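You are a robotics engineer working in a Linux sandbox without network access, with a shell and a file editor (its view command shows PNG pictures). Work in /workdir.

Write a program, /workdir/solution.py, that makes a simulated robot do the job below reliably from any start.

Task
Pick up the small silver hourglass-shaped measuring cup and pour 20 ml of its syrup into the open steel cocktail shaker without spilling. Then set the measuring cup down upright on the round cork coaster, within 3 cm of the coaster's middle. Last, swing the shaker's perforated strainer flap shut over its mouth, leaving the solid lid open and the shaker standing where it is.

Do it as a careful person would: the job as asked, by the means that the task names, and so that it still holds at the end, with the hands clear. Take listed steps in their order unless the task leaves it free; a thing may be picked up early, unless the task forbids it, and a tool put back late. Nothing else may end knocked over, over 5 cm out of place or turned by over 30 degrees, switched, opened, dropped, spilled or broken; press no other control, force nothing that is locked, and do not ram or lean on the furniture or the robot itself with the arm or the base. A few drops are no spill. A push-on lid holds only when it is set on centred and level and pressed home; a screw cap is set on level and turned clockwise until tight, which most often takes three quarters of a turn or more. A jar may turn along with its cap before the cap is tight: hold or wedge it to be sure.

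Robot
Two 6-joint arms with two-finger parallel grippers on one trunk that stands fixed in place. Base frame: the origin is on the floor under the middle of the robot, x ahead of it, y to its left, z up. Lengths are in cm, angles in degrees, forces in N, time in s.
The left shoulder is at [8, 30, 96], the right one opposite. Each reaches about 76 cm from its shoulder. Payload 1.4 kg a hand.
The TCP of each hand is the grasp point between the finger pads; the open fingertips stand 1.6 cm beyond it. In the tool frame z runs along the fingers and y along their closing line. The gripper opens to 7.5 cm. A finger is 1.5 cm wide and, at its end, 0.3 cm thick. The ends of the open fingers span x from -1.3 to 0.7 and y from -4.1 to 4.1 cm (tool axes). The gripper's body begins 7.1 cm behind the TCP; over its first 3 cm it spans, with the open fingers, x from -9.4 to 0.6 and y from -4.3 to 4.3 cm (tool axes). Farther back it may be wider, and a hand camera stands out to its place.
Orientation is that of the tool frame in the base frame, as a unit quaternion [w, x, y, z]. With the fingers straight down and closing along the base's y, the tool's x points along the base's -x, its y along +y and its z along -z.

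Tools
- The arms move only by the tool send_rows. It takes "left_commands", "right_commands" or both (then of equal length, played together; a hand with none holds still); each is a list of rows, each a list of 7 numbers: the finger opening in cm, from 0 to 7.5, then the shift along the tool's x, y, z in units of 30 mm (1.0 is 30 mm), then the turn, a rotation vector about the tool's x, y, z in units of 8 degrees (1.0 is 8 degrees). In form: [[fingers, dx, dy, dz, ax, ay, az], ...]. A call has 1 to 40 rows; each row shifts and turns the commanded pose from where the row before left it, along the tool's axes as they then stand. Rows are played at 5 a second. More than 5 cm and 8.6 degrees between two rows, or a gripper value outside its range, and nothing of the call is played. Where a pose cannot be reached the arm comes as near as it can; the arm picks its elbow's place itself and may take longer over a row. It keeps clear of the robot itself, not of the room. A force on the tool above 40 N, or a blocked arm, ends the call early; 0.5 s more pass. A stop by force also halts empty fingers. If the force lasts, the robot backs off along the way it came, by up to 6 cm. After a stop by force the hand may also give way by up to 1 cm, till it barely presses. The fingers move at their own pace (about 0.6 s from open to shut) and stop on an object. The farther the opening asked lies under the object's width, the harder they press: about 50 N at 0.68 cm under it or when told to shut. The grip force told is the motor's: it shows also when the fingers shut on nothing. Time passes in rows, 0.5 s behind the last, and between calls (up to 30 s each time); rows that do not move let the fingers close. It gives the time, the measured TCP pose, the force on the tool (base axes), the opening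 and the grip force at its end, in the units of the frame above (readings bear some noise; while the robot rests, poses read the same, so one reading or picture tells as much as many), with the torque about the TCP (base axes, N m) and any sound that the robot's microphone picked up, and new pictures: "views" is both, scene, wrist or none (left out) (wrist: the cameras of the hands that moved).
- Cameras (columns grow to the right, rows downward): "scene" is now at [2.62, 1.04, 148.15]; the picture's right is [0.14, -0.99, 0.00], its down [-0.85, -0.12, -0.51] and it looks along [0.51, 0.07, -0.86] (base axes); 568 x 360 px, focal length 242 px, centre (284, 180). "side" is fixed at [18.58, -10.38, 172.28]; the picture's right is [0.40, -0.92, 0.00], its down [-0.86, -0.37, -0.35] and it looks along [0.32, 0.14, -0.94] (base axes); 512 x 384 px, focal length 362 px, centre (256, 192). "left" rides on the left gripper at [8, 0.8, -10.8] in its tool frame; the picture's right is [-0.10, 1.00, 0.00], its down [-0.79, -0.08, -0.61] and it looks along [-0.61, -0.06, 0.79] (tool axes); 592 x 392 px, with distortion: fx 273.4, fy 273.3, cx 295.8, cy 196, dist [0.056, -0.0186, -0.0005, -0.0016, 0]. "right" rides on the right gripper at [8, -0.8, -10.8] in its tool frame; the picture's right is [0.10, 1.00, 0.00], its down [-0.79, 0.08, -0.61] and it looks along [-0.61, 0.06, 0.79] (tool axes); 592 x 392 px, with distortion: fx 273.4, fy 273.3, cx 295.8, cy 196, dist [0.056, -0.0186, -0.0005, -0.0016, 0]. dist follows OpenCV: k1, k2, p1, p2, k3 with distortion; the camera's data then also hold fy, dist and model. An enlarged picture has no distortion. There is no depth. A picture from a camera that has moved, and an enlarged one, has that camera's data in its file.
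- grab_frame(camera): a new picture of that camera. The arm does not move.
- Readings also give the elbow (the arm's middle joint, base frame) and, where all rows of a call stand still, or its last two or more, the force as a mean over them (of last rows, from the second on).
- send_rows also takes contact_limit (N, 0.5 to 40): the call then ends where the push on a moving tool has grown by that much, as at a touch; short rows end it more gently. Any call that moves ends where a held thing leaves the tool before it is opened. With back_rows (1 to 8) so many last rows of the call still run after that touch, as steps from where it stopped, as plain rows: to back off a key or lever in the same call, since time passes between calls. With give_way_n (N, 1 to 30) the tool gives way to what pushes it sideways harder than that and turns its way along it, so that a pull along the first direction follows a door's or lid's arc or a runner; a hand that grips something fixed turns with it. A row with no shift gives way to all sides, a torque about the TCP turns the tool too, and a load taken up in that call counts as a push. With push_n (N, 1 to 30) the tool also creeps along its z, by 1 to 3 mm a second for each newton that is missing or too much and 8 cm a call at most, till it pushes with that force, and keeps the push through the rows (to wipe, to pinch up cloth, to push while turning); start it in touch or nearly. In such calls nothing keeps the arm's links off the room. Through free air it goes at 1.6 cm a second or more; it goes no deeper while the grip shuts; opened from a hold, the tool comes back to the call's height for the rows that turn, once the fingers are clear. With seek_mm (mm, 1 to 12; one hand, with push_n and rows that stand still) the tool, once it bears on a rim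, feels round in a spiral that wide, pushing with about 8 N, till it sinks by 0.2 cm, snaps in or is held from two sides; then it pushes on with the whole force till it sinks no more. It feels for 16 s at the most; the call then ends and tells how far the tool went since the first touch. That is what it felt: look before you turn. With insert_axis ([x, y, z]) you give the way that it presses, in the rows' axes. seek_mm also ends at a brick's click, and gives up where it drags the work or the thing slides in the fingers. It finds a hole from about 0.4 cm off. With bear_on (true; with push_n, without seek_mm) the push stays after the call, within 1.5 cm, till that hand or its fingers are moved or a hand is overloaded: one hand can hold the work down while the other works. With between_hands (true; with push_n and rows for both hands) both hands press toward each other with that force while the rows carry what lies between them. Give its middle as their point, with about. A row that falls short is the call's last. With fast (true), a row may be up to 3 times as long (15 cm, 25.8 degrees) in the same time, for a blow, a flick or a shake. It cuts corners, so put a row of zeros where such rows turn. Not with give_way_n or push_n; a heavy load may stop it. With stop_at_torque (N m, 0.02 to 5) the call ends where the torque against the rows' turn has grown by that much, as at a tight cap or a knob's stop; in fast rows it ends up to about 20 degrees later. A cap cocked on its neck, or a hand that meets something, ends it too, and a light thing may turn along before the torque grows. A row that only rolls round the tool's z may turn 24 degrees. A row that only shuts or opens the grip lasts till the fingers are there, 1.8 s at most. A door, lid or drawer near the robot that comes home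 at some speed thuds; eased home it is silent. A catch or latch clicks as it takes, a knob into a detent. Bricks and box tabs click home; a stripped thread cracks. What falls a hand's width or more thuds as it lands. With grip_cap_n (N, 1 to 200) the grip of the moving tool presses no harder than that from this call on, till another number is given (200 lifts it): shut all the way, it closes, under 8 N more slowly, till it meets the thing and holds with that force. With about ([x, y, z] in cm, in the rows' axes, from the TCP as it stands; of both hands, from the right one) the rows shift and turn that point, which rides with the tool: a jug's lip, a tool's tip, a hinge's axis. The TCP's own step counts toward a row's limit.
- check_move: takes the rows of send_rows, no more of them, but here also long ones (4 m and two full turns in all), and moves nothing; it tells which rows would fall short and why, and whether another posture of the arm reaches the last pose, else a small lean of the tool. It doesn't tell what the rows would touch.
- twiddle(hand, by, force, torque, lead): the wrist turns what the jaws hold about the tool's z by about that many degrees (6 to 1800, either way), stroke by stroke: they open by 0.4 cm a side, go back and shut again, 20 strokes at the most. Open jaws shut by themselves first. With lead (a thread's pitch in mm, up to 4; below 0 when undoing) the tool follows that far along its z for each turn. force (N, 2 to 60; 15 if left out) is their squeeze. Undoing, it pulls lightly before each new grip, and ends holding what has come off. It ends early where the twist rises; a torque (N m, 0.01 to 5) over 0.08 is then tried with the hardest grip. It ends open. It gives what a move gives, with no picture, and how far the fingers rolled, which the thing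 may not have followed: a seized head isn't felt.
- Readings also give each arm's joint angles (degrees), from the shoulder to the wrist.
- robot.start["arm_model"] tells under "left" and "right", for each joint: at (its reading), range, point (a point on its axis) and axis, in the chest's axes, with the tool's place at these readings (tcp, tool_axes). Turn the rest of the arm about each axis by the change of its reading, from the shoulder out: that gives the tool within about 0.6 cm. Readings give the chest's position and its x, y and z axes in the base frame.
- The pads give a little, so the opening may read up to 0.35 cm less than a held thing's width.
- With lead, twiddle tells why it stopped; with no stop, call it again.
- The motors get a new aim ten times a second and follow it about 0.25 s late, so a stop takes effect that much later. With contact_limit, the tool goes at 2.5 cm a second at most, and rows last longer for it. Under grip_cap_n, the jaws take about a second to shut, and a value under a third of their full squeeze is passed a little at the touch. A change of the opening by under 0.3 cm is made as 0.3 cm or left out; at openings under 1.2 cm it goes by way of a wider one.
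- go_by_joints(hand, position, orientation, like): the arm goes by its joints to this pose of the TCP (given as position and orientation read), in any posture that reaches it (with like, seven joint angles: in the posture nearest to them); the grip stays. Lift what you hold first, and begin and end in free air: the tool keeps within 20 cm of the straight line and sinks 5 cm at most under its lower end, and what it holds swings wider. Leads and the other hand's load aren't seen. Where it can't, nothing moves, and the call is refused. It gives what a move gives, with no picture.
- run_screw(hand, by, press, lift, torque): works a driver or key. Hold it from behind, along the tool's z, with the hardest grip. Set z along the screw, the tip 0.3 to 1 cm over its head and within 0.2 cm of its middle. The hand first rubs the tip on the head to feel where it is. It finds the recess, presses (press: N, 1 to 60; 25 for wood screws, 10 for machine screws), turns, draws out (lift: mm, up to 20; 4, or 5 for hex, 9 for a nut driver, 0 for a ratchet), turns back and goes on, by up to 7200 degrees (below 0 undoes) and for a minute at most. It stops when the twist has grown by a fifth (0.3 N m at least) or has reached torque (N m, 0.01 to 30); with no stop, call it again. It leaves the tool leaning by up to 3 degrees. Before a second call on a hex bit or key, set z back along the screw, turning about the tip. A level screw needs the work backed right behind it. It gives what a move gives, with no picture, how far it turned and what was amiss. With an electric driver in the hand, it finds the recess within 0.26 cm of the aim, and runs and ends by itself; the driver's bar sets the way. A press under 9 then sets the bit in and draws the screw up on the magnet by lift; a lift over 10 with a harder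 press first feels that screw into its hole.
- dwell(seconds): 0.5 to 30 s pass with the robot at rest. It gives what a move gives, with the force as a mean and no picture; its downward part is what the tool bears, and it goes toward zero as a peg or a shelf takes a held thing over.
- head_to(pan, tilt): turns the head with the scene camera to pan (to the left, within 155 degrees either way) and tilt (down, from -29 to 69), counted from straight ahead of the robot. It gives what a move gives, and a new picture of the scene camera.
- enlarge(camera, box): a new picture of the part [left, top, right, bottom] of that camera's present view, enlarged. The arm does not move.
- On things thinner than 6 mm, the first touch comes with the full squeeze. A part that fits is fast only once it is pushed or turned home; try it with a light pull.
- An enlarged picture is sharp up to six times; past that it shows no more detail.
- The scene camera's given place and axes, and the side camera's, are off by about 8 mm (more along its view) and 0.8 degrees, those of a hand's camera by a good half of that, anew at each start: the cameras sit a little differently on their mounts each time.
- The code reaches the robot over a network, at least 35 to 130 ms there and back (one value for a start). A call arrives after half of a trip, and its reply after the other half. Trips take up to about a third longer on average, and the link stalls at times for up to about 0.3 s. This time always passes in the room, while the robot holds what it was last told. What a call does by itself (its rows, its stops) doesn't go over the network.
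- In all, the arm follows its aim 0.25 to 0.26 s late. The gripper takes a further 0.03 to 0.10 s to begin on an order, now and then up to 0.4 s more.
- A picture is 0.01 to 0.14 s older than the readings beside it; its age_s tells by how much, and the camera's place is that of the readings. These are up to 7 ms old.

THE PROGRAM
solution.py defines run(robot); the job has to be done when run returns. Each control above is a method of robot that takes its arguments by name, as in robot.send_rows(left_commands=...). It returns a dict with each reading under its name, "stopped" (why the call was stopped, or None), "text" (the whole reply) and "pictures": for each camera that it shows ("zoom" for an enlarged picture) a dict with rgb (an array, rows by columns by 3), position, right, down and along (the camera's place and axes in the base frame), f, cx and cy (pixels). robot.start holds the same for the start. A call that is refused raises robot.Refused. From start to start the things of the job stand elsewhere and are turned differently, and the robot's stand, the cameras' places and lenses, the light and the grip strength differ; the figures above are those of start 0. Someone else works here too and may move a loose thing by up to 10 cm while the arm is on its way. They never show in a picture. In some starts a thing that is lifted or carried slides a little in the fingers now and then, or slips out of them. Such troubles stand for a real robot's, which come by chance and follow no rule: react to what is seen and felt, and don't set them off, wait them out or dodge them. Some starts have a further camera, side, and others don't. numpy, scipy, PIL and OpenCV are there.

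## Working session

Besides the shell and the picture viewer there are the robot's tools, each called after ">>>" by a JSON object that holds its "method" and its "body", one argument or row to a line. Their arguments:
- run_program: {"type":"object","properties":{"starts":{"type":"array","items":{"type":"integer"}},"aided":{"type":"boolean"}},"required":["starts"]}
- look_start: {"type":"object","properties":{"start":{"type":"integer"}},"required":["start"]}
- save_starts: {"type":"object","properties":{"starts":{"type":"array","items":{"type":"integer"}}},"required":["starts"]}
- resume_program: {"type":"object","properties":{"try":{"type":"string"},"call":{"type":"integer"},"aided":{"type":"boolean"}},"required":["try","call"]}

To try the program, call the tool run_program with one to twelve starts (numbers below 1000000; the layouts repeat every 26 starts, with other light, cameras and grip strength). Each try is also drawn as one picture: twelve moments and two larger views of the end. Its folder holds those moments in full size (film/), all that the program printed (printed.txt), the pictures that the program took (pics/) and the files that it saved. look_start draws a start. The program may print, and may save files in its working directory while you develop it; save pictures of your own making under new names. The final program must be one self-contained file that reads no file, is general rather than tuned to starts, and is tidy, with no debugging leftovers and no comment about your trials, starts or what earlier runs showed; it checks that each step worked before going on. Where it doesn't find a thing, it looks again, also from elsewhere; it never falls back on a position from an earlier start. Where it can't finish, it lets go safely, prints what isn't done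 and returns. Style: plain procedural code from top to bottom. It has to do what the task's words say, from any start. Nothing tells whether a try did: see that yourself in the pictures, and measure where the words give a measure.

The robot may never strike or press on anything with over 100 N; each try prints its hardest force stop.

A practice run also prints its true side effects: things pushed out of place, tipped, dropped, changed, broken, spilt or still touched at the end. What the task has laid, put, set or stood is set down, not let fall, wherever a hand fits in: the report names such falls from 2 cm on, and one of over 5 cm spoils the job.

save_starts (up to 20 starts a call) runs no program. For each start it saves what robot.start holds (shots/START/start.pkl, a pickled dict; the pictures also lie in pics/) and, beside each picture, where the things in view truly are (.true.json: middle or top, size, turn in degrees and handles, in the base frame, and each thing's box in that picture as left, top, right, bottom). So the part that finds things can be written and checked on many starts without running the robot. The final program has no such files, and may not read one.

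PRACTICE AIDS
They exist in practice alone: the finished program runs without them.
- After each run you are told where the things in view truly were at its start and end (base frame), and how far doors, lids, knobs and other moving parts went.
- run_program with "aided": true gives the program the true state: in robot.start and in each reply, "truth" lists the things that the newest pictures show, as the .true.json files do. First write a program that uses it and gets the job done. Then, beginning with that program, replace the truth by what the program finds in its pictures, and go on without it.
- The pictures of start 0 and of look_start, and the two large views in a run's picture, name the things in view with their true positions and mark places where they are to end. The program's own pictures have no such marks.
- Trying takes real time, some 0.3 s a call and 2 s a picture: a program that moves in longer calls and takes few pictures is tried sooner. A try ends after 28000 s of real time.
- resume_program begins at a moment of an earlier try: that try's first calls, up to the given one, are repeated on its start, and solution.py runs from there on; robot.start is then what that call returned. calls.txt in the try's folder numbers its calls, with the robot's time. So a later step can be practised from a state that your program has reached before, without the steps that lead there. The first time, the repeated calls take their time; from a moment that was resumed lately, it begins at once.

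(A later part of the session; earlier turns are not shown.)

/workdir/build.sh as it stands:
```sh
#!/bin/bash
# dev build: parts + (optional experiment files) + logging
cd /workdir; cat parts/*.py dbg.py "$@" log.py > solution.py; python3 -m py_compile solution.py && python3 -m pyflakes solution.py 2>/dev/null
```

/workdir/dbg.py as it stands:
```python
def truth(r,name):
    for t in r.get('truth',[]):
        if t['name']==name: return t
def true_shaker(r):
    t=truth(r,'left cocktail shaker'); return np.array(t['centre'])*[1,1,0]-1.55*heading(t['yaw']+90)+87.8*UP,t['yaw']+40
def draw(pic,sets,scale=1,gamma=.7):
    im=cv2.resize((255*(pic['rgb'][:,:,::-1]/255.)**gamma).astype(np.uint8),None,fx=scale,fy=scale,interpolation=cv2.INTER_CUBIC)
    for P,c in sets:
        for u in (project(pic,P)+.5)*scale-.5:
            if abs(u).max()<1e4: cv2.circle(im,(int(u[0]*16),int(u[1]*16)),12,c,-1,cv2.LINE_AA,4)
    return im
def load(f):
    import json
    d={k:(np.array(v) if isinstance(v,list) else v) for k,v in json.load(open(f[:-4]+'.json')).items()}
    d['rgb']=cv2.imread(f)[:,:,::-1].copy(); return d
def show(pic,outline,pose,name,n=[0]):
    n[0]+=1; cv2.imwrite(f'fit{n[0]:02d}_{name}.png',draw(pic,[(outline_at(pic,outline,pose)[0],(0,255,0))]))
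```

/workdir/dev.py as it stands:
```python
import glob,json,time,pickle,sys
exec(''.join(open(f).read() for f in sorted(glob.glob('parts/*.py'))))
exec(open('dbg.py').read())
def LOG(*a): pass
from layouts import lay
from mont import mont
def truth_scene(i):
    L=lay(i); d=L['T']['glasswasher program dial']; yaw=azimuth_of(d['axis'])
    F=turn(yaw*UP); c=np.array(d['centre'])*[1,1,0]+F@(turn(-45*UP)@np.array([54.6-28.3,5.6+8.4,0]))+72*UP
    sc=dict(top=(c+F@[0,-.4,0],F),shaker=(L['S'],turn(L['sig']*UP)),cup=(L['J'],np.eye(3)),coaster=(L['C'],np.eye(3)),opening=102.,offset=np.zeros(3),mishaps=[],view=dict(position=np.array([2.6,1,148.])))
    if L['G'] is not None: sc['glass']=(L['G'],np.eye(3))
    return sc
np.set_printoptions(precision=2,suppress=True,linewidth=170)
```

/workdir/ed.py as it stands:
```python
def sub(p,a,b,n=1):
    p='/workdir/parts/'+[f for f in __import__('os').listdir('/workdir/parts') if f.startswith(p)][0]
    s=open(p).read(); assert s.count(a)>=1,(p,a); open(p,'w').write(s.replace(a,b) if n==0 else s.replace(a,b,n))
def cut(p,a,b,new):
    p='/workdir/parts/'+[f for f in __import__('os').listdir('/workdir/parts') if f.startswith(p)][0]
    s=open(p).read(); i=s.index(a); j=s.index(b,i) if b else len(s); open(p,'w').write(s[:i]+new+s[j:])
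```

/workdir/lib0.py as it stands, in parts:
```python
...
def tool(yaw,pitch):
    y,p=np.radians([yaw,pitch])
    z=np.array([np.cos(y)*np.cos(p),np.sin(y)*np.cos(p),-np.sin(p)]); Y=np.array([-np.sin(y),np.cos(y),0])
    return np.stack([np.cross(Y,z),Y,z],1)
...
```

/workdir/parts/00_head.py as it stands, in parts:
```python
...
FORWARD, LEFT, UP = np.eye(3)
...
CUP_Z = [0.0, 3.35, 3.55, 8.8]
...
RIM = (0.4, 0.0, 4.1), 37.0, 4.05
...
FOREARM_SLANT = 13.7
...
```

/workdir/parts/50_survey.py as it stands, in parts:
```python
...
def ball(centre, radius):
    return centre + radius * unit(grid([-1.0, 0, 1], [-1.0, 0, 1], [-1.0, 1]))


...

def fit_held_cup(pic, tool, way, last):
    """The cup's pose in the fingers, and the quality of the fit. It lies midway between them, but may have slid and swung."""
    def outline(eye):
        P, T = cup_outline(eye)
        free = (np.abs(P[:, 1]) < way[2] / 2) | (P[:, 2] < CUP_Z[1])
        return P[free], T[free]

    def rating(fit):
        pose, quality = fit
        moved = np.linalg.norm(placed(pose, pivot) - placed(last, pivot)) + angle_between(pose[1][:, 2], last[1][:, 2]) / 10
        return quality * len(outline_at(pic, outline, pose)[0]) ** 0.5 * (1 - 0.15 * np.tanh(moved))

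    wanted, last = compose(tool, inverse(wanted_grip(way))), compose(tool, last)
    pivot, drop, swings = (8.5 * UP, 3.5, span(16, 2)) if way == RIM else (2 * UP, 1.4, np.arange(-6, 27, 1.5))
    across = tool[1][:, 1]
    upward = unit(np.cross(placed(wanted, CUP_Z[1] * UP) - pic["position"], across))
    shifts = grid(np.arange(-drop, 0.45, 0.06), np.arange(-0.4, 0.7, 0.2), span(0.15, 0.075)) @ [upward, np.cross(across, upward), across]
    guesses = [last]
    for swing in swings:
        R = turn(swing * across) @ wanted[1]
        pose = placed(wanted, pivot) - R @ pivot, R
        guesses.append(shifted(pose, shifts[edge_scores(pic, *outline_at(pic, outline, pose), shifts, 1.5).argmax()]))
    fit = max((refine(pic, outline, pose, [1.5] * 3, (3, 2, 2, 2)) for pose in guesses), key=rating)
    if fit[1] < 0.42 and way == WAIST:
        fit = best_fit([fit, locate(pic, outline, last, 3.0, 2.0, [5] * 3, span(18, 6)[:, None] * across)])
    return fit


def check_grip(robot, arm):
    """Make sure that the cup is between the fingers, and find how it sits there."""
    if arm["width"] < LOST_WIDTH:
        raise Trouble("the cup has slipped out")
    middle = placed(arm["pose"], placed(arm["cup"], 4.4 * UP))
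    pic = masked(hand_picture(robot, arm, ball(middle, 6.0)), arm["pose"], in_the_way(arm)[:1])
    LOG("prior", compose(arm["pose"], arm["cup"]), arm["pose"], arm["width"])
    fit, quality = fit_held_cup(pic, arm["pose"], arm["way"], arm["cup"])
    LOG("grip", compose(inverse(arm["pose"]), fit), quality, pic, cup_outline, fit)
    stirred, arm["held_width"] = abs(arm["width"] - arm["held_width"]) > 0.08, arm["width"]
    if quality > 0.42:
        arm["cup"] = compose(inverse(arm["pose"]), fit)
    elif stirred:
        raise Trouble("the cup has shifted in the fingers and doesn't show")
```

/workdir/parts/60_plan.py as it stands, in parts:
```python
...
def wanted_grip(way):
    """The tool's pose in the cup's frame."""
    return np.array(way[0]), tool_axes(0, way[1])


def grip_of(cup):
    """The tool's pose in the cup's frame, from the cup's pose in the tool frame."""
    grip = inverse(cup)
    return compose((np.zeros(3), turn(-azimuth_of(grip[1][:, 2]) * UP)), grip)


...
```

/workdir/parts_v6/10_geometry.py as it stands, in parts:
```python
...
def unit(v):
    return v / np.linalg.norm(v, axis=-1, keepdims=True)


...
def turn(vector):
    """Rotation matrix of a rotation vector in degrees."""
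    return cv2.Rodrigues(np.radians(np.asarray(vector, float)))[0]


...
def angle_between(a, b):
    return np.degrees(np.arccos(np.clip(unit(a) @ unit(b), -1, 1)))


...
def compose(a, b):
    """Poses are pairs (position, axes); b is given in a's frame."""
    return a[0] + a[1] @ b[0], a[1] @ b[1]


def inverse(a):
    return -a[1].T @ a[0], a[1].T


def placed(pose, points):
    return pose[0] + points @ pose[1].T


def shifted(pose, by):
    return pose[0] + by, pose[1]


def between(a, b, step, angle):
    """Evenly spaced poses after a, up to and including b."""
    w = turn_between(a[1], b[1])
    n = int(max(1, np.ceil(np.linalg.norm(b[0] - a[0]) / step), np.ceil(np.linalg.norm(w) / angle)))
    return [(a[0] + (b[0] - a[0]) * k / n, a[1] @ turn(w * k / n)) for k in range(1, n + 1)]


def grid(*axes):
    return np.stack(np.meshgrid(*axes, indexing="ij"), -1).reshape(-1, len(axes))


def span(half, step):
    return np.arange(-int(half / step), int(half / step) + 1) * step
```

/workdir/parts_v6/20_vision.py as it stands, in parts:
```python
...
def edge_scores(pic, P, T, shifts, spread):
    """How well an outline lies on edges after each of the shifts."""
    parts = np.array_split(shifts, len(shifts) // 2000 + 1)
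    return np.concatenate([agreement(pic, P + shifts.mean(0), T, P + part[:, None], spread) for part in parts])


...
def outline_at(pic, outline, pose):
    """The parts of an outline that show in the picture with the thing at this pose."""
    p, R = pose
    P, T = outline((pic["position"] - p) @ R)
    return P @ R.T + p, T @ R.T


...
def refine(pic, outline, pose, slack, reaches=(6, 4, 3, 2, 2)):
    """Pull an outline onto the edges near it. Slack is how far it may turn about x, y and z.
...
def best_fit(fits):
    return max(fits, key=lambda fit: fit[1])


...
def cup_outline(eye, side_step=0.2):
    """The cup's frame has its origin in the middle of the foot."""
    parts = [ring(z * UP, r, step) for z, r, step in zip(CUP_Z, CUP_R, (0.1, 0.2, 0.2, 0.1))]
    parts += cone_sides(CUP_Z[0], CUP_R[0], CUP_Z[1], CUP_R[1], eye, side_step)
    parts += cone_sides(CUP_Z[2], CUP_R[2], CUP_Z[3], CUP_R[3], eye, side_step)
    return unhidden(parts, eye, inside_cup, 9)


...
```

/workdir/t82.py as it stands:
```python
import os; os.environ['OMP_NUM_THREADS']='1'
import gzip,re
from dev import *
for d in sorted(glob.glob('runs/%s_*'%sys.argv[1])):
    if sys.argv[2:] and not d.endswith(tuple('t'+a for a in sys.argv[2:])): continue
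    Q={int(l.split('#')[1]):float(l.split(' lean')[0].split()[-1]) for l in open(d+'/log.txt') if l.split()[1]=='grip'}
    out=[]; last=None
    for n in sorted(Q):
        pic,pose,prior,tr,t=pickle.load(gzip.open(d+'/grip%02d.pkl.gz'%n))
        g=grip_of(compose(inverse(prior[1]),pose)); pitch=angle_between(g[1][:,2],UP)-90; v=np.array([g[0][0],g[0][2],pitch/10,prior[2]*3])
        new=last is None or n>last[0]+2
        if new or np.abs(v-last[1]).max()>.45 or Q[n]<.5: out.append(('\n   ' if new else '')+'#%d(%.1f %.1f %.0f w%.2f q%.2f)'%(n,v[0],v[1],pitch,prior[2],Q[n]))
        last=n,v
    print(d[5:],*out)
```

View /workdir/v/m1.png

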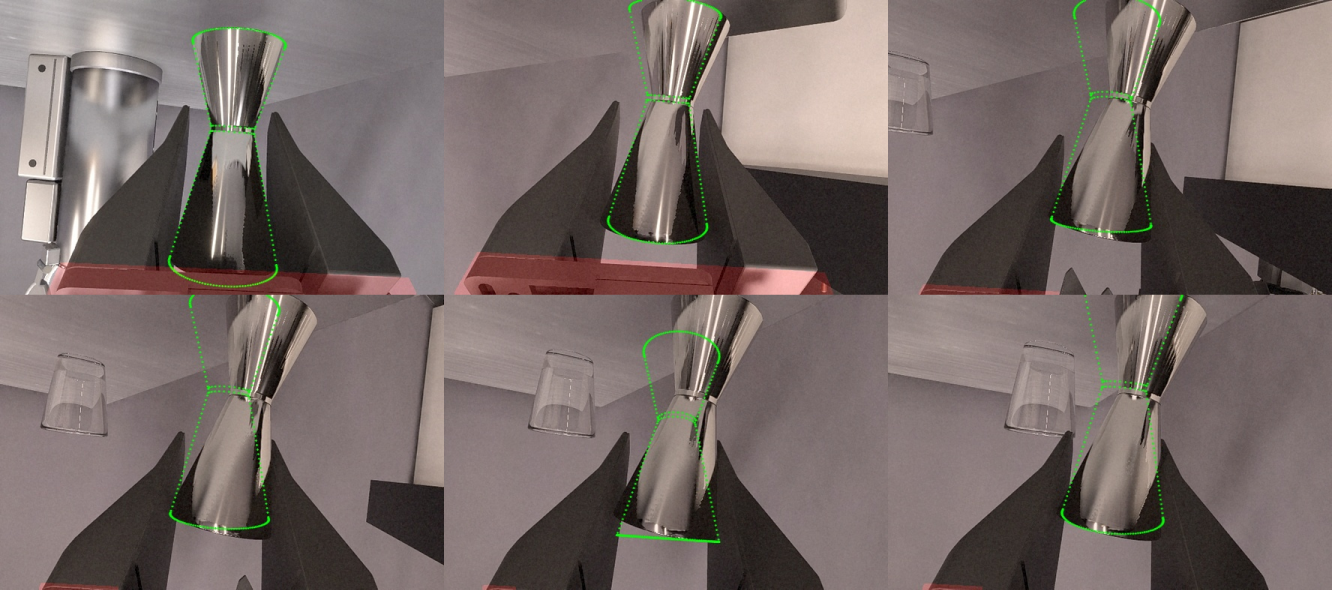

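```bash
cd /workdir; sed -n '/^def edge_scores/,/^def best_few/p' parts/20_vision.py | head -50; python3 - <<'E'
from ed import *
cut('50','def fit_held_cup','def check_grip','''def fit_held_cup(pic, tool, way, last):
    """The cup's pose in the fingers, and the quality of the fit. It may have slid and swung, and now and then leans sideways."""
    def outline(eye):
        P, T = cup_outline(eye)
        free = (np.abs(P[:, 1]) < way[2] / 2) | (P[:, 2] < CUP_Z[1])
        return P[free], T[free]

    def rating(fit):
        pose, quality = fit
        moved = np.linalg.norm(placed(pose, pivot) - placed(last, pivot)) + angle_between(pose[1][:, 2], last[1][:, 2]) / 10
        return quality * len(outline_at(pic, outline, pose)[0]) ** 0.5 * (1 - 0.15 * np.tanh(moved))

    def guess(swing, lean, shifts):
        pose = turned_about(turned_about(wanted, pivot, swing * across), (8.5 if way == RIM else 6.0) * UP, lean * away)
        scores = edge_scores(pic, *outline_at(pic, outline, pose), shifts, 1.5)
        return shifted(pose, shifts[scores.argmax()]), scores.max()

    wanted, last = compose(tool, inverse(wanted_grip(way))), compose(tool, last)
    pivot, swings = (8.5 * UP, span(16, 2)) if way == RIM else (2 * UP, np.arange(-6, 27, 1.5))
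    across = tool[1][:, 1]
    upward = unit(np.cross(placed(wanted, CUP_Z[1] * UP) - pic["position"], across))
    away, fits = np.cross(across, upward), [refine(pic, outline, last, [1.5] * 3, (3, 2, 2, 2))]
    near = grid(np.arange(-1.4, 0.45, 0.06), np.arange(-0.4, 0.7, 0.2), span(0.15, 0.075))
    far = grid(np.arange(-4.0, 0.45, 0.09), np.arange(-0.7, 1.5, 0.7), span(0.2, 0.1))
    for shifts, leans in (near, [0]), (far, span(10, 2)):
        if shifts is near or max(fits, key=rating)[1] < 0.56:
            guesses = [best_fit(guess(swing, lean, shifts @ [upward, away, across]) for lean in leans)[0] for swing in swings]
            fits += [refine(pic, outline, pose, [1.5] * 3, (3, 2, 2, 2)) for pose in guesses]
    return max(fits, key=rating)


''')
sub('50','ball(middle, 6.0)','ball(middle, 6.5)')
sub('50','placed(arm["cup"], 4.4 * UP)','placed(arm["cup"], 3.8 * UP)')
sub('10','''def between(a, b''','''def turned_about(pose, pivot, vector):
    """A pose turned about a point that is given in its own frame."""
    R = turn(vector) @ pose[1]
    return placed(pose, pivot) - R @ pivot, R


def between(a, b''')
E
cat > t83.py <<'E'
import os; os.environ['OMP_NUM_THREADS']='1'
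import dev,gzip
from dev import *
from multiprocessing import Pool
def one(f):
    pic,pose,prior,tr,t=pickle.load(gzip.open(f)); old=f[5:8]<'037'
    rim=abs(prior[2]-3.95)<.15 if old else prior[1][0][2]<84 and angle_between(prior[1][1][:,2],UP)>119
    dev.RIM=((0.4,0,5.9),30.,4.05) if old else ((0.4,0,4.1),37.,4.05); dev.WAIST=((0.8,0,2.45),20.,3.2) if old else ((1.3,0,2.3),20.,3.45)
    j=tr.get('jigger'); last=compose(inverse(prior[1]),prior[0])
    t0=time.time(); a=fit_held_cup(pic,prior[1],dev.RIM if rim else dev.WAIST,last); t0=time.time()-t0
    g=lambda p:'%.1f %.1f t%.0f'%(*grip_of(compose(inverse(prior[1]),p))[0][[0,2]],angle_between(p[1][:,2],UP))
    d=np.linalg.norm(a[0][0]-pose[0])+angle_between(a[0][1][:,2],pose[1][:,2])/10
    return d,a[1],t0,f'{f[5:-7]} {"R" if rim else "W"} prior {g(prior[0])} | old {g(pose)} | new {g(a[0])} q{a[1]:.2f} | true t{j["tilt"]:.0f} z{j["centre"][2]-4.4-72:.1f} {t0:.1f}s'
with Pool(2) as P: R=P.map(one,sorted(sum((glob.glob('runs/%s*/grip*.gz'%a) for a in sys.argv[1:]),[])))
print(len(R),np.percentile([r[2] for r in R],[50,90,100]))
for d,q,t,s in R:
    if d>.6 or q<.45: print(s)
E
time python3 t83.py 033 037
```

```text
def edge_scores(pic, P, T, shifts, spread):
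    """How well an outline lies on edges after each of the shifts."""
    parts = np.array_split(shifts, len(shifts) // 2000 + 1)
    return np.concatenate([agreement(pic, P + shifts.mean(0), T, P + part[:, None], spread) for part in parts])


def best_few(scores, places, apart, count):
324 [0.35 0.44 3.66]
033_start18/grip11 R prior 0.7 6.1 t1 | old -0.5 8.5 t3 | new 0.8 8.4 t12 q0.61 | true t12 z0.3 2.1s
033_start18/grip18 R prior 0.4 6.0 t2 | old -0.8 8.0 t15 | new 0.7 7.8 t4 q0.72 | true t3 z0.1 2.0s
033_start18/grip34 R prior 0.3 5.7 t1 | old 0.1 7.0 t6 | new 0.5 7.1 t7 q0.62 | true t6 z0.7 2.0s
033_start18/grip35 W prior 0.3 5.7 t1 | old -0.2 8.0 t16 | new -2.0 4.9 t16 q0.19 | true t7 z0.2 3.6s
033_start18/grip36 W prior 0.3 5.7 t1 | old -1.4 8.1 t11 | new 0.1 4.7 t23 q0.17 | true t7 z0.2 2.9s
033_start7/grip38 R prior 0.4 5.9 t2 | old 0.5 6.9 t1 | new 0.5 6.9 t4 q0.63 | true t3 z1.0 2.1s
033_start7/grip39 R prior 0.5 6.9 t2 | old 0.1 8.6 t1 | new 0.5 8.9 t5 q0.70 | true t5 z0.3 2.2s
033_start7/grip52 R prior 1.2 6.0 t8 | old 1.2 6.0 t8 | new 1.2 6.1 t12 q0.77 | true t9 z1.7 0.3s
033_start7/grip53 R prior 1.2 6.0 t8 | old 1.2 6.0 t8 | new 1.3 6.1 t11 q0.79 | true t8 z1.8 0.3s
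033_start7/grip56 R prior 1.2 6.0 t8 | old 1.2 6.0 t8 | new 1.1 5.9 t5 q0.68 | true t7 z1.8 0.3s
033_start8/grip29 R prior 0.6 6.0 t0 | old 0.7 6.0 t6 | new 0.6 6.1 t1 q0.56 | true t3 z2.0 0.3s
037_start18/grip09 R prior 0.4 4.0 t2 | old 0.2 5.1 t8 | new 0.3 5.0 t5 q0.69 | true t4 z1.0 2.2s
037_start18/grip10 R prior 0.2 5.1 t5 | old -0.1 6.5 t2 | new 0.7 6.5 t9 q0.57 | true t8 z1.2 2.1s
037_start18/grip11 R prior 0.2 5.1 t4 | old -0.1 6.7 t3 | new 0.6 6.5 t9 q0.64 | true t8 z1.1 2.2s
037_start18/grip12 R prior 0.2 5.1 t4 | old -0.6 5.9 t16 | new 0.5 6.5 t8 q0.72 | true t7 z1.2 2.2s
037_start18/grip13 R prior 0.2 5.1 t4 | old 0.2 6.8 t8 | new 0.2 6.6 t8 q0.60 | true t7 z1.1 2.3s
real	1m28.054s
user	2m37.634s
sys	0m4.357s
```

```bash
cd /workdir
./build.sh; python3 -m py_compile solution.py; python3 -m pyflakes solution.py 2>/dev/null | head; cp solution.py solution_038.py
```

```text
(no output)
```

>>> {"method": "run_program", "body": {
  "starts": [18,5,27,39,45,47,32,37,50,46],
  "aided": true
}}

```text
start 18: the program ran to its end; ended at 301 s after 248 calls; force stops 0; side effects: none; picture: runs/038_start18/film.png
truly, at the start (base frame, cm): jigger middle [27.9, 3.5, 76.4], turned 124.0 degrees; left cocktail shaker middle [46.5, -4.7, 79.9], turned -112.0 degrees; coaster middle [57.4, -17.0, 72.3], turned -79.0 degrees; left cocktail shaker strainer middle [46.5, -8.7, 92.5], turned to 102.0 degrees (shut 0.0, open 104.0); shot glass middle [47.5, 19.2, 75.0], turned 45.0 degrees; glasswasher start button middle [47.4, -26.2, 64.1], slid to -0.0 (shut 0.0, open 0.2); left cocktail shaker lid middle [50.1, -1.3, 91.9], turned to 102.1 degrees (shut 0.0, open 104.0); glasswasher program dial middle [28.3, -8.4, 64.7], turned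 to 0.0 degrees (shut 0.0, open 240.0)
truly, at the end (base frame, cm): jigger middle [57.9, -16.5, 77.0], turned 142.0 degrees; left cocktail shaker middle [46.5, -4.7, 79.9], turned -112.0 degrees; coaster middle [57.4, -17.0, 72.3], turned -79.0 degrees; left cocktail shaker strainer middle [44.8, -3.6, 87.5], turned to -0.0 degrees (shut 0.0, open 104.0); shot glass middle [47.5, 19.2, 75.0], turned 45.0 degrees; glasswasher start button middle [47.4, -26.2, 64.1], slid to -0.0 (shut 0.0, open 0.2); left cocktail shaker lid middle [50.1, -1.3, 91.9], turned to 102.7 degrees (shut 0.0, open 104.0); glasswasher program dial middle [28.3, -8.4, 64.7], turned to 0.0 degrees (shut 0.0, open 240.0)
truly, parts that move: left cocktail shaker strainer turns from 0 (shut) to 104 (open) degrees: 102 at the start, -0 to 102.1 on the way, -0 at the end; glasswasher start button slides from 0 (shut) to 2 (open) mm: -0 at the start, -0 to -0 on the way, -0 at the end; left cocktail shaker lid turns from 0 (shut) to 104 (open) degrees: 102.1 at the start, 102.1 to 102.7 on the way, 102.7 at the end; glasswasher program dial turns from 0 (shut) to 240 (open) degrees: 0 at the start, 0 to 0 on the way, 0 at the end; glasswasher power button slides from 0 (shut) to 2 (open) mm: -0 at the start, -0 to -0 on the way, -0 at the end; glasswasher door turns from 0 (shut) to 88 (open) degrees: -0 at the start, -0 to -0 on the way, -0 at the end; machine isolator switch turns from 0 (shut) to 90 (open) degrees: 90 at the start, 90 to 90 on the way, 90 at the end
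Done.
real 1096 s

start 5: the program ran to its end; ended at 298 s after 276 calls; force stops 0; side effects: none; picture: runs/038_start5/film.png
truly, at the start (base frame, cm): jigger middle [34.0, 0.9, 76.4], turned 172.0 degrees; left cocktail shaker middle [44.9, 16.2, 79.9], turned -31.0 degrees; coaster middle [54.2, -11.2, 72.3], turned -50.0 degrees; left cocktail shaker strainer middle [48.9, 15.6, 92.5], turned to 102.0 degrees (shut 0.0, open 104.0); left cocktail shaker lid middle [42.2, 20.3, 91.9], turned to 102.1 degrees (shut 0.0, open 104.0); shot glass middle [51.8, 23.5, 75.0], turned 45.0 degrees; glasswasher start button middle [50.9, -22.6, 64.1], slid to -0.0 (shut 0.0, open 0.2); glasswasher program dial middle [31.9, -4.9, 64.7], turned to 0.0 degrees (shut 0.0, open 240.0)
truly, at the end (base frame, cm): jigger middle [54.3, -10.7, 77.0], turned 172.0 degrees; left cocktail shaker middle [44.9, 16.2, 79.9], turned -31.0 degrees; coaster middle [54.2, -11.2, 72.3], turned -50.0 degrees; left cocktail shaker strainer middle [43.6, 14.8, 87.5], turned to -0.0 degrees (shut 0.0, open 104.0); left cocktail shaker lid middle [42.2, 20.4, 91.8], turned to 103.4 degrees (shut 0.0, open 104.0); shot glass middle [51.8, 23.5, 75.0], turned 45.0 degrees; glasswasher start button middle [50.9, -22.6, 64.1], slid to -0.0 (shut 0.0, open 0.2); glasswasher program dial middle [31.9, -4.9, 64.7], turned to 0.0 degrees (shut 0.0, open 240.0)
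truly, parts that move: left cocktail shaker strainer turns from 0 (shut) to 104 (open) degrees: 102 at the start, 0 to 102.2 on the way, -0 at the end; left cocktail shaker lid turns from 0 (shut) to 104 (open) degrees: 102.1 at the start, 102.1 to 103.4 on the way, 103.4 at the end; glasswasher start button slides from 0 (shut) to 2 (open) mm: -0 at the start, -0 to -0 on the way, -0 at the end; glasswasher program dial turns from 0 (shut) to 240 (open) degrees: 0 at the start, 0 to 0 on the way, 0 at the end; glasswasher door turns from 0 (shut) to 88 (open) degrees: -0 at the start, -0 to -0 on the way, -0 at the end; glasswasher power button slides from 0 (shut) to 2 (open) mm: -0 at the start, -0 to -0 on the way, -0 at the end; machine isolator switch turns from 0 (shut) to 90 (open) degrees: 90 at the start, 90 to 90 on the way, 90 at the end
Done.
real 992 s

start 27: the program ran to its end; ended at 265 s after 227 calls; force stops 0; side effects: spilled 13 ml or g; something was spilt; picture: runs/038_start27/film.png
truly, at the start (base frame, cm): jigger middle [35.4, 13.3, 76.4], turned 33.0 degrees; left cocktail shaker middle [73.3, 1.4, 79.9], turned -121.0 degrees; coaster middle [51.7, -6.6, 72.3], turned 110.0 degrees; left cocktail shaker strainer middle [72.7, -2.6, 92.5], turned to 102.0 degrees (shut 0.0, open 104.0); shot glass middle [55.9, 22.3, 75.0], turned 45.0 degrees; glasswasher start button middle [47.4, -26.2, 64.1], slid to -0.0 (shut 0.0, open 0.2); glasswasher program dial middle [28.3, -8.4, 64.7], turned to 0.0 degrees (shut 0.0, open 240.0)
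truly, at the end (base frame, cm): jigger middle [52.4, -6.2, 77.0], turned 36.0 degrees; left cocktail shaker middle [73.3, 1.4, 79.9], turned -121.0 degrees; coaster middle [51.7, -6.6, 72.3], turned 110.0 degrees; left cocktail shaker strainer middle [71.8, 2.7, 87.5], turned to -0.0 degrees (shut 0.0, open 104.0); shot glass middle [55.9, 22.3, 75.0], turned 45.0 degrees; glasswasher start button middle [47.4, -26.2, 64.1], slid to -0.0 (shut 0.0, open 0.2); glasswasher program dial middle [28.3, -8.4, 64.7], turned to 0.0 degrees (shut 0.0, open 240.0)
truly, parts that move: left cocktail shaker strainer turns from 0 (shut) to 104 (open) degrees: 102 at the start, -0 to 102.3 on the way, -0 at the end; glasswasher start button slides from 0 (shut) to 2 (open) mm: -0 at the start, -0 to -0 on the way, -0 at the end; glasswasher program dial turns from 0 (shut) to 240 (open) degrees: 0 at the start, 0 to 0 on the way, 0 at the end; glasswasher door turns from 0 (shut) to 88 (open) degrees: -0 at the start, -0 to -0 on the way, -0 at the end; left cocktail shaker lid turns from 0 (shut) to 104 (open) degrees: 102.1 at the start, 102.1 to 103.9 on the way, 103.9 at the end; machine isolator switch turns from 0 (shut) to 90 (open) degrees: 90 at the start, 90 to 90 on the way, 90 at the end
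Done.
real 1172 s

start 39: the program ran to its end; ended at 356 s after 301 calls; force stops 0; side effects: none; picture: runs/038_start39/film.png
truly, at the start (base frame, cm): jigger middle [41.2, 11.0, 76.4], turned -128.0 degrees; left cocktail shaker middle [69.0, 3.0, 79.9], turned 19.0 degrees; coaster middle [42.1, -2.1, 72.3], turned 147.0 degrees; left cocktail shaker strainer middle [72.0, 5.7, 92.5], turned to 102.0 degrees (shut 0.0, open 104.0); shot glass middle [53.7, 25.4, 75.0], turned 45.0 degrees; glasswasher start button middle [50.9, -22.6, 64.1], slid to -0.0 (shut 0.0, open 0.2); glasswasher program dial middle [31.9, -4.9, 64.7], turned to 0.0 degrees (shut 0.0, open 240.0); left cocktail shaker lid middle [64.1, 3.5, 91.9], turned to 102.1 degrees (shut 0.0, open 104.0)
truly, at the end (base frame, cm): jigger middle [42.5, -3.1, 77.0], turned -122.0 degrees; left cocktail shaker middle [69.0, 3.0, 79.9], turned 18.0 degrees; coaster middle [42.1, -2.1, 72.3], turned 147.0 degrees; left cocktail shaker strainer middle [69.2, 1.0, 87.5], turned to -0.0 degrees (shut 0.0, open 104.0); shot glass middle [53.7, 25.4, 75.0], turned 45.0 degrees; glasswasher start button middle [50.9, -22.6, 64.1], slid to -0.0 (shut 0.0, open 0.2); glasswasher program dial middle [31.9, -4.9, 64.7], turned to 0.0 degrees (shut 0.0, open 240.0)
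truly, parts that move: left cocktail shaker strainer turns from 0 (shut) to 104 (open) degrees: 102 at the start, 0 to 102.1 on the way, -0 at the end; glasswasher start button slides from 0 (shut) to 2 (open) mm: -0 at the start, -0 to -0 on the way, -0 at the end; glasswasher program dial turns from 0 (shut) to 240 (open) degrees: 0 at the start, 0 to 0 on the way, 0 at the end; left cocktail shaker lid turns from 0 (shut) to 104 (open) degrees: 102.1 at the start, 102.1 to 102.8 on the way, 102.8 at the end; glasswasher door turns from 0 (shut) to 88 (open) degrees: -0 at the start, -0 to -0 on the way, -0 at the end; glasswasher power button slides from 0 (shut) to 2 (open) mm: -0 at the start, -0 to -0 on the way, -0 at the end; machine isolator switch turns from 0 (shut) to 90 (open) degrees: 90 at the start, 90 to 90 on the way, 90 at the end
Done.
real 1389 s

start 45: the program ran to its end; ended at 236 s after 208 calls; force stops 0; side effects: none; picture: runs/038_start45/film.png
truly, at the start (base frame, cm): jigger middle [38.1, 12.4, 76.4], turned -77.0 degrees; left cocktail shaker middle [55.5, 14.3, 79.9], turned 65.0 degrees; coaster middle [58.5, -16.2, 72.3], turned 152.0 degrees; left cocktail shaker strainer middle [55.7, 18.3, 92.5], turned to 102.0 degrees (shut 0.0, open 104.0); left cocktail shaker lid middle [51.7, 11.1, 91.9], turned to 102.1 degrees (shut 0.0, open 104.0); shot glass middle [60.4, 24.9, 75.0], turned 45.0 degrees; glasswasher start button middle [50.9, -22.6, 64.1], slid to -0.0 (shut 0.0, open 0.2); glasswasher program dial middle [31.9, -4.9, 64.7], turned to 0.0 degrees (shut 0.0, open 240.0)
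truly, at the end (base frame, cm): jigger middle [59.1, -15.9, 77.0], turned 25.0 degrees; left cocktail shaker middle [55.6, 14.3, 79.9], turned 65.0 degrees; coaster middle [58.5, -16.2, 72.3], turned 152.0 degrees; left cocktail shaker strainer middle [57.2, 13.0, 87.5], turned to -0.0 degrees (shut 0.0, open 104.0); left cocktail shaker lid middle [51.7, 11.1, 91.8], turned to 103.1 degrees (shut 0.0, open 104.0); shot glass middle [60.4, 24.9, 75.0], turned 45.0 degrees; glasswasher start button middle [50.9, -22.6, 64.1], slid to -0.0 (shut 0.0, open 0.2); glasswasher program dial middle [31.9, -4.9, 64.7], turned to 0.0 degrees (shut 0.0, open 240.0)
truly, parts that move: left cocktail shaker strainer turns from 0 (shut) to 104 (open) degrees: 102 at the start, -0 to 102.1 on the way, -0 at the end; left cocktail shaker lid turns from 0 (shut) to 104 (open) degrees: 102.1 at the start, 102.1 to 103.1 on the way, 103.1 at the end; glasswasher start button slides from 0 (shut) to 2 (open) mm: -0 at the start, -0 to -0 on the way, -0 at the end; glasswasher program dial turns from 0 (shut) to 240 (open) degrees: 0 at the start, 0 to 0 on the way, 0 at the end; glasswasher door turns from 0 (shut) to 88 (open) degrees: -0 at the start, -0 to -0 on the way, -0 at the end; machine isolator switch turns from 0 (shut) to 90 (open) degrees: 90 at the start, 90 to 90 on the way, 90 at the end
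Done.
real 896 s

start 47: the program ran to its end; ended at 116 s after 99 calls; force stops 0; side effects: none; picture: runs/038_start47/film.png
truly, at the start (base frame, cm): jigger middle [32.4, 2.0, 76.4], turned -40.0 degrees; left cocktail shaker middle [46.6, 4.2, 79.9], turned -17.0 degrees; coaster middle [54.3, -23.1, 72.3], turned -46.0 degrees; left cocktail shaker strainer middle [50.6, 4.6, 92.5], turned to 102.0 degrees (shut 0.0, open 104.0); left cocktail shaker lid middle [43.0, 7.6, 91.9], turned to 102.1 degrees (shut 0.0, open 104.0); shot glass middle [54.1, 18.7, 75.0], turned 45.0 degrees; glasswasher start button middle [50.9, -29.7, 64.1], slid to -0.0 (shut 0.0, open 0.2); glasswasher program dial middle [31.9, -12.0, 64.7], turned to 0.0 degrees (shut 0.0, open 240.0)
truly, at the end (base frame, cm): jigger middle [45.1, -12.7, 76.4], turned 68.0 degrees; left cocktail shaker middle [46.6, 4.2, 79.9], turned -17.0 degrees; coaster middle [54.3, -23.1, 72.3], turned -46.0 degrees; left cocktail shaker strainer middle [50.6, 4.6, 92.5], turned to 102.1 degrees (shut 0.0, open 104.0); glasswasher program dial middle [31.9, -12.0, 64.7], turned to 0.0 degrees (shut 0.0, open 240.0); glasswasher start button middle [50.9, -29.7, 64.1], slid to -0.0 (shut 0.0, open 0.2); left cocktail shaker lid middle [42.9, 7.6, 91.9], turned to 102.8 degrees (shut 0.0, open 104.0); shot glass middle [54.1, 18.7, 75.0], turned 45.0 degrees; glasswasher door middle [41.5, -15.1, 40.2], turned to -0.0 degrees (shut 0.0, open 88.0)
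truly, parts that move: left cocktail shaker strainer turns from 0 (shut) to 104 (open) degrees: 102 at the start, 102 to 102.1 on the way, 102.1 at the end; left cocktail shaker lid turns from 0 (shut) to 104 (open) degrees: 102.1 at the start, 102.1 to 102.8 on the way, 102.8 at the end; glasswasher start button slides from 0 (shut) to 2 (open) mm: -0 at the start, -0 to -0 on the way, -0 at the end; glasswasher program dial turns from 0 (shut) to 240 (open) degrees: 0 at the start, 0 to 0 on the way, 0 at the end; glasswasher power button slides from 0 (shut) to 2 (open) mm: -0 at the start, -0 to -0 on the way, -0 at the end; glasswasher door turns from 0 (shut) to 88 (open) degrees: -0 at the start, -0 to -0 on the way, -0 at the end; machine isolator switch turns from 0 (shut) to 90 (open) degrees: 90 at the start, 90 to 90 on the way, 90 at the end
Trouble: the left hand has no clear way
Trouble: the left hand has no clear way
Trouble: the left hand has no clear way
Trouble: the left hand has no clear way
Trouble: the left hand has no clear way
Trouble: the left hand has no clear way
Trouble: the left hand has no clear way
Trouble: the left hand has no clear way
Trouble: the left hand has no clear way
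Trouble: the left hand has no clear way
Trouble: the left hand has no clear way
Trouble: the left hand has no clear way
Trouble: the left hand has no clear way
Trouble: the left hand has no clear way
Trouble: the left hand has no clear way
Trouble: the left hand has no clear way
Trouble: the left hand has no clear way
Trouble: the left hand has no clear way
Trouble: the left hand has no clear way
Trouble: the left hand has no clear way
Trouble: the left hand has no clear way
Trouble: the left hand has no clear way
Trouble: the left hand has no clear way
Trouble: the left hand has no clear way
Not done: pouring 20 ml, setting the cup on the coaster, shutting the strainer, seeing that the cup is still on the coaster
real 622 s

start 32: the program ran to its end; ended at 270 s after 228 calls; force stops 0; side effects: none; picture: runs/038_start32/film.png
truly, at the start (base frame, cm): jigger middle [45.7, 26.5, 76.4], turned -86.0 degrees; left cocktail shaker middle [65.1, -9.2, 79.9], turned -102.0 degrees; coaster middle [37.0, -3.8, 72.3], turned 27.0 degrees; left cocktail shaker strainer middle [65.8, -13.2, 92.5], turned to 102.0 degrees (shut 0.0, open 104.0); glasswasher program dial middle [29.1, 19.0, 64.7], turned to 0.0 degrees (shut 0.0, open 240.0); glasswasher start button middle [30.0, -7.0, 64.1], slid to -0.0 (shut 0.0, open 0.2); shot glass middle [70.3, 14.1, 75.0], turned 0.0 degrees; bottle cooler door middle [34.9, -51.6, 49.8], turned to 0.0 degrees (shut 0.0, open 112.0)
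truly, at the end (base frame, cm): jigger middle [37.5, -3.6, 77.0], turned -87.0 degrees; left cocktail shaker middle [65.1, -9.2, 79.9], turned -102.0 degrees; coaster middle [37.0, -3.8, 72.3], turned 27.0 degrees; left cocktail shaker strainer middle [63.2, -8.4, 87.5], turned to -0.0 degrees (shut 0.0, open 104.0); glasswasher program dial middle [29.1, 19.0, 64.7], turned to 0.0 degrees (shut 0.0, open 240.0); glasswasher start button middle [30.0, -7.0, 64.1], slid to -0.0 (shut 0.0, open 0.2)
truly, parts that move: left cocktail shaker strainer turns from 0 (shut) to 104 (open) degrees: 102 at the start, -0 to 102.1 on the way, -0 at the end; glasswasher program dial turns from 0 (shut) to 240 (open) degrees: 0 at the start, 0 to 0 on the way, 0 at the end; glasswasher start button slides from 0 (shut) to 2 (open) mm: -0 at the start, -0 to -0 on the way, -0 at the end; bottle cooler door turns from 0 (shut) to 112 (open) degrees: 0 at the start, 0 to 0 on the way, 0 at the end; glasswasher power button slides from 0 (shut) to 2 (open) mm: -0 at the start, -0 to -0 on the way, -0 at the end; glasswasher door turns from 0 (shut) to 88 (open) degrees: -0 at the start, -0 to -0 on the way, -0 at the end; left cocktail shaker lid turns from 0 (shut) to 104 (open) degrees: 102.1 at the start, 102.1 to 103 on the way, 103 at the end; machine isolator switch turns from 0 (shut) to 90 (open) degrees: 90 at the start, 90 to 90 on the way, 90 at the end
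Done.
real 942 s

start 37: the program ran to its end; ended at 326 s after 303 calls; force stops 0; side effects: none; picture: runs/038_start37/film.png
truly, at the start (base frame, cm): jigger middle [46.3, 1.6, 76.4], turned -121.0 degrees; left cocktail shaker middle [66.8, 9.8, 79.9], turned 42.0 degrees; coaster middle [67.3, -7.9, 72.3], turned -127.0 degrees; left cocktail shaker strainer middle [68.5, 13.4, 92.5], turned to 102.0 degrees (shut 0.0, open 104.0); shot glass middle [61.8, 26.4, 75.0], turned 45.0 degrees; glasswasher start button middle [50.9, -29.7, 64.1], slid to -0.0 (shut 0.0, open 0.2); glasswasher program dial middle [31.9, -12.0, 64.7], turned to 0.0 degrees (shut 0.0, open 240.0); left cocktail shaker lid middle [62.1, 8.4, 91.9], turned to 102.1 degrees (shut 0.0, open 104.0)
truly, at the end (base frame, cm): jigger middle [68.4, -7.7, 77.0], turned -121.0 degrees; left cocktail shaker middle [66.9, 9.8, 79.9], turned 42.0 degrees; coaster middle [67.3, -7.9, 72.3], turned -127.0 degrees; left cocktail shaker strainer middle [67.9, 8.1, 87.5], turned to -0.0 degrees (shut 0.0, open 104.0); shot glass middle [61.8, 26.4, 75.0], turned 45.0 degrees; glasswasher start button middle [50.9, -29.7, 64.1], slid to -0.0 (shut 0.0, open 0.2); glasswasher program dial middle [31.9, -12.0, 64.7], turned to 0.0 degrees (shut 0.0, open 240.0); left cocktail shaker lid middle [62.1, 8.5, 91.8], turned to 102.8 degrees (shut 0.0, open 104.0); glasswasher power button middle [25.4, -4.3, 64.1], slid to -0.0 (shut 0.0, open 0.2)
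truly, parts that move: left cocktail shaker strainer turns from 0 (shut) to 104 (open) degrees: 102 at the start, -0 to 102.1 on the way, -0 at the end; glasswasher start button slides from 0 (shut) to 2 (open) mm: -0 at the start, -0 to -0 on the way, -0 at the end; glasswasher program dial turns from 0 (shut) to 240 (open) degrees: 0 at the start, 0 to 0 on the way, 0 at the end; left cocktail shaker lid turns from 0 (shut) to 104 (open) degrees: 102.1 at the start, 102.1 to 102.8 on the way, 102.8 at the end; glasswasher door turns from 0 (shut) to 88 (open) degrees: -0 at the start, -0 to -0 on the way, -0 at the end; machine isolator switch turns from 0 (shut) to 90 (open) degrees: 90 at the start, 90 to 90 on the way, 90 at the end; glasswasher power button slides from 0 (shut) to 2 (open) mm: -0 at the start, -0 to -0 on the way, -0 at the end
Done.
real 1090 s

start 50: the program ran to its end; ended at 317 s after 269 calls; force stops 0; side effects: none; picture: runs/038_start50/film.png
truly, at the start (base frame, cm): jigger middle [40.4, -2.5, 76.4], turned 171.0 degrees; left cocktail shaker middle [71.6, -4.1, 79.9], turned -101.0 degrees; coaster middle [59.3, -17.2, 72.3], turned 89.0 degrees; left cocktail shaker strainer middle [72.4, -8.0, 92.5], turned to 102.0 degrees (shut 0.0, open 104.0); glasswasher program dial middle [28.3, -22.6, 64.7], turned to 0.0 degrees (shut 0.0, open 240.0); glasswasher start button middle [47.4, -40.3, 64.1], slid to -0.0 (shut 0.0, open 0.2); shot glass middle [59.0, 5.1, 75.0], turned 45.0 degrees
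truly, at the end (base frame, cm): jigger middle [59.8, -17.4, 77.0], turned -109.0 degrees; left cocktail shaker middle [71.7, -4.1, 79.9], turned -101.0 degrees; coaster middle [59.3, -17.2, 72.3], turned 89.0 degrees; left cocktail shaker strainer middle [69.8, -3.3, 87.5], turned to -0.0 degrees (shut 0.0, open 104.0); glasswasher program dial middle [28.3, -22.6, 64.7], turned to 0.0 degrees (shut 0.0, open 240.0)
truly, parts that move: left cocktail shaker strainer turns from 0 (shut) to 104 (open) degrees: 102 at the start, -0 to 102.1 on the way, -0 at the end; glasswasher program dial turns from 0 (shut) to 240 (open) degrees: 0 at the start, 0 to 0 on the way, 0 at the end; glasswasher start button slides from 0 (shut) to 2 (open) mm: -0 at the start, -0 to -0 on the way, -0 at the end; left cocktail shaker lid turns from 0 (shut) to 104 (open) degrees: 102.1 at the start, 102.1 to 102.9 on the way, 102.9 at the end; glasswasher door turns from 0 (shut) to 88 (open) degrees: -0 at the start, -0 to -0 on the way, -0 at the end; machine isolator switch turns from 0 (shut) to 90 (open) degrees: 90 at the start, 90 to 90 on the way, 90 at the end
Done.
real 1177 s

start 46: the program ran to its end; ended at 239 s after 207 calls; force stops 0; side effects: none; picture: runs/038_start46/film.png
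truly, at the start (base frame, cm): jigger middle [42.3, 15.4, 76.4], turned 109.0 degrees; left cocktail shaker middle [70.8, 8.7, 79.9], turned 137.0 degrees; coaster middle [50.7, -4.5, 72.3], turned 136.0 degrees; left cocktail shaker strainer middle [67.1, 10.1, 92.5], turned to 102.0 degrees (shut 0.0, open 104.0); glasswasher start button middle [47.4, -26.2, 64.1], slid to -0.0 (shut 0.0, open 0.2); shot glass middle [58.9, 19.3, 75.0], turned 45.0 degrees; glasswasher program dial middle [28.3, -8.4, 64.7], turned to 0.0 degrees (shut 0.0, open 240.0); left cocktail shaker lid middle [72.6, 4.1, 91.9], turned to 102.1 degrees (shut 0.0, open 104.0)
truly, at the end (base frame, cm): jigger middle [51.4, -5.0, 77.0], turned 109.0 degrees; left cocktail shaker middle [70.8, 8.7, 79.9], turned 137.0 degrees; coaster middle [50.7, -4.5, 72.3], turned 136.0 degrees; left cocktail shaker strainer middle [72.4, 9.8, 87.5], turned to -0.0 degrees (shut 0.0, open 104.0); glasswasher start button middle [47.4, -26.2, 64.1], slid to -0.0 (shut 0.0, open 0.2); shot glass middle [58.9, 19.3, 75.0], turned 45.0 degrees; glasswasher program dial middle [28.3, -8.4, 64.7], turned to 0.0 degrees (shut 0.0, open 240.0)
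truly, parts that move: left cocktail shaker strainer turns from 0 (shut) to 104 (open) degrees: 102 at the start, -0 to 102.2 on the way, -0 at the end; glasswasher start button slides from 0 (shut) to 2 (open) mm: -0 at the start, -0 to -0 on the way, -0 at the end; glasswasher program dial turns from 0 (shut) to 240 (open) degrees: 0 at the start, 0 to 0 on the way, 0 at the end; left cocktail shaker lid turns from 0 (shut) to 104 (open) degrees: 102.1 at the start, 102.1 to 103.3 on the way, 103.3 at the end; glasswasher door turns from 0 (shut) to 88 (open) degrees: -0 at the start, -0 to -0 on the way, -0 at the end; machine isolator switch turns from 0 (shut) to 90 (open) degrees: 90 at the start, 90 to 90 on the way, 90 at the end
Done.
real 953 s
```

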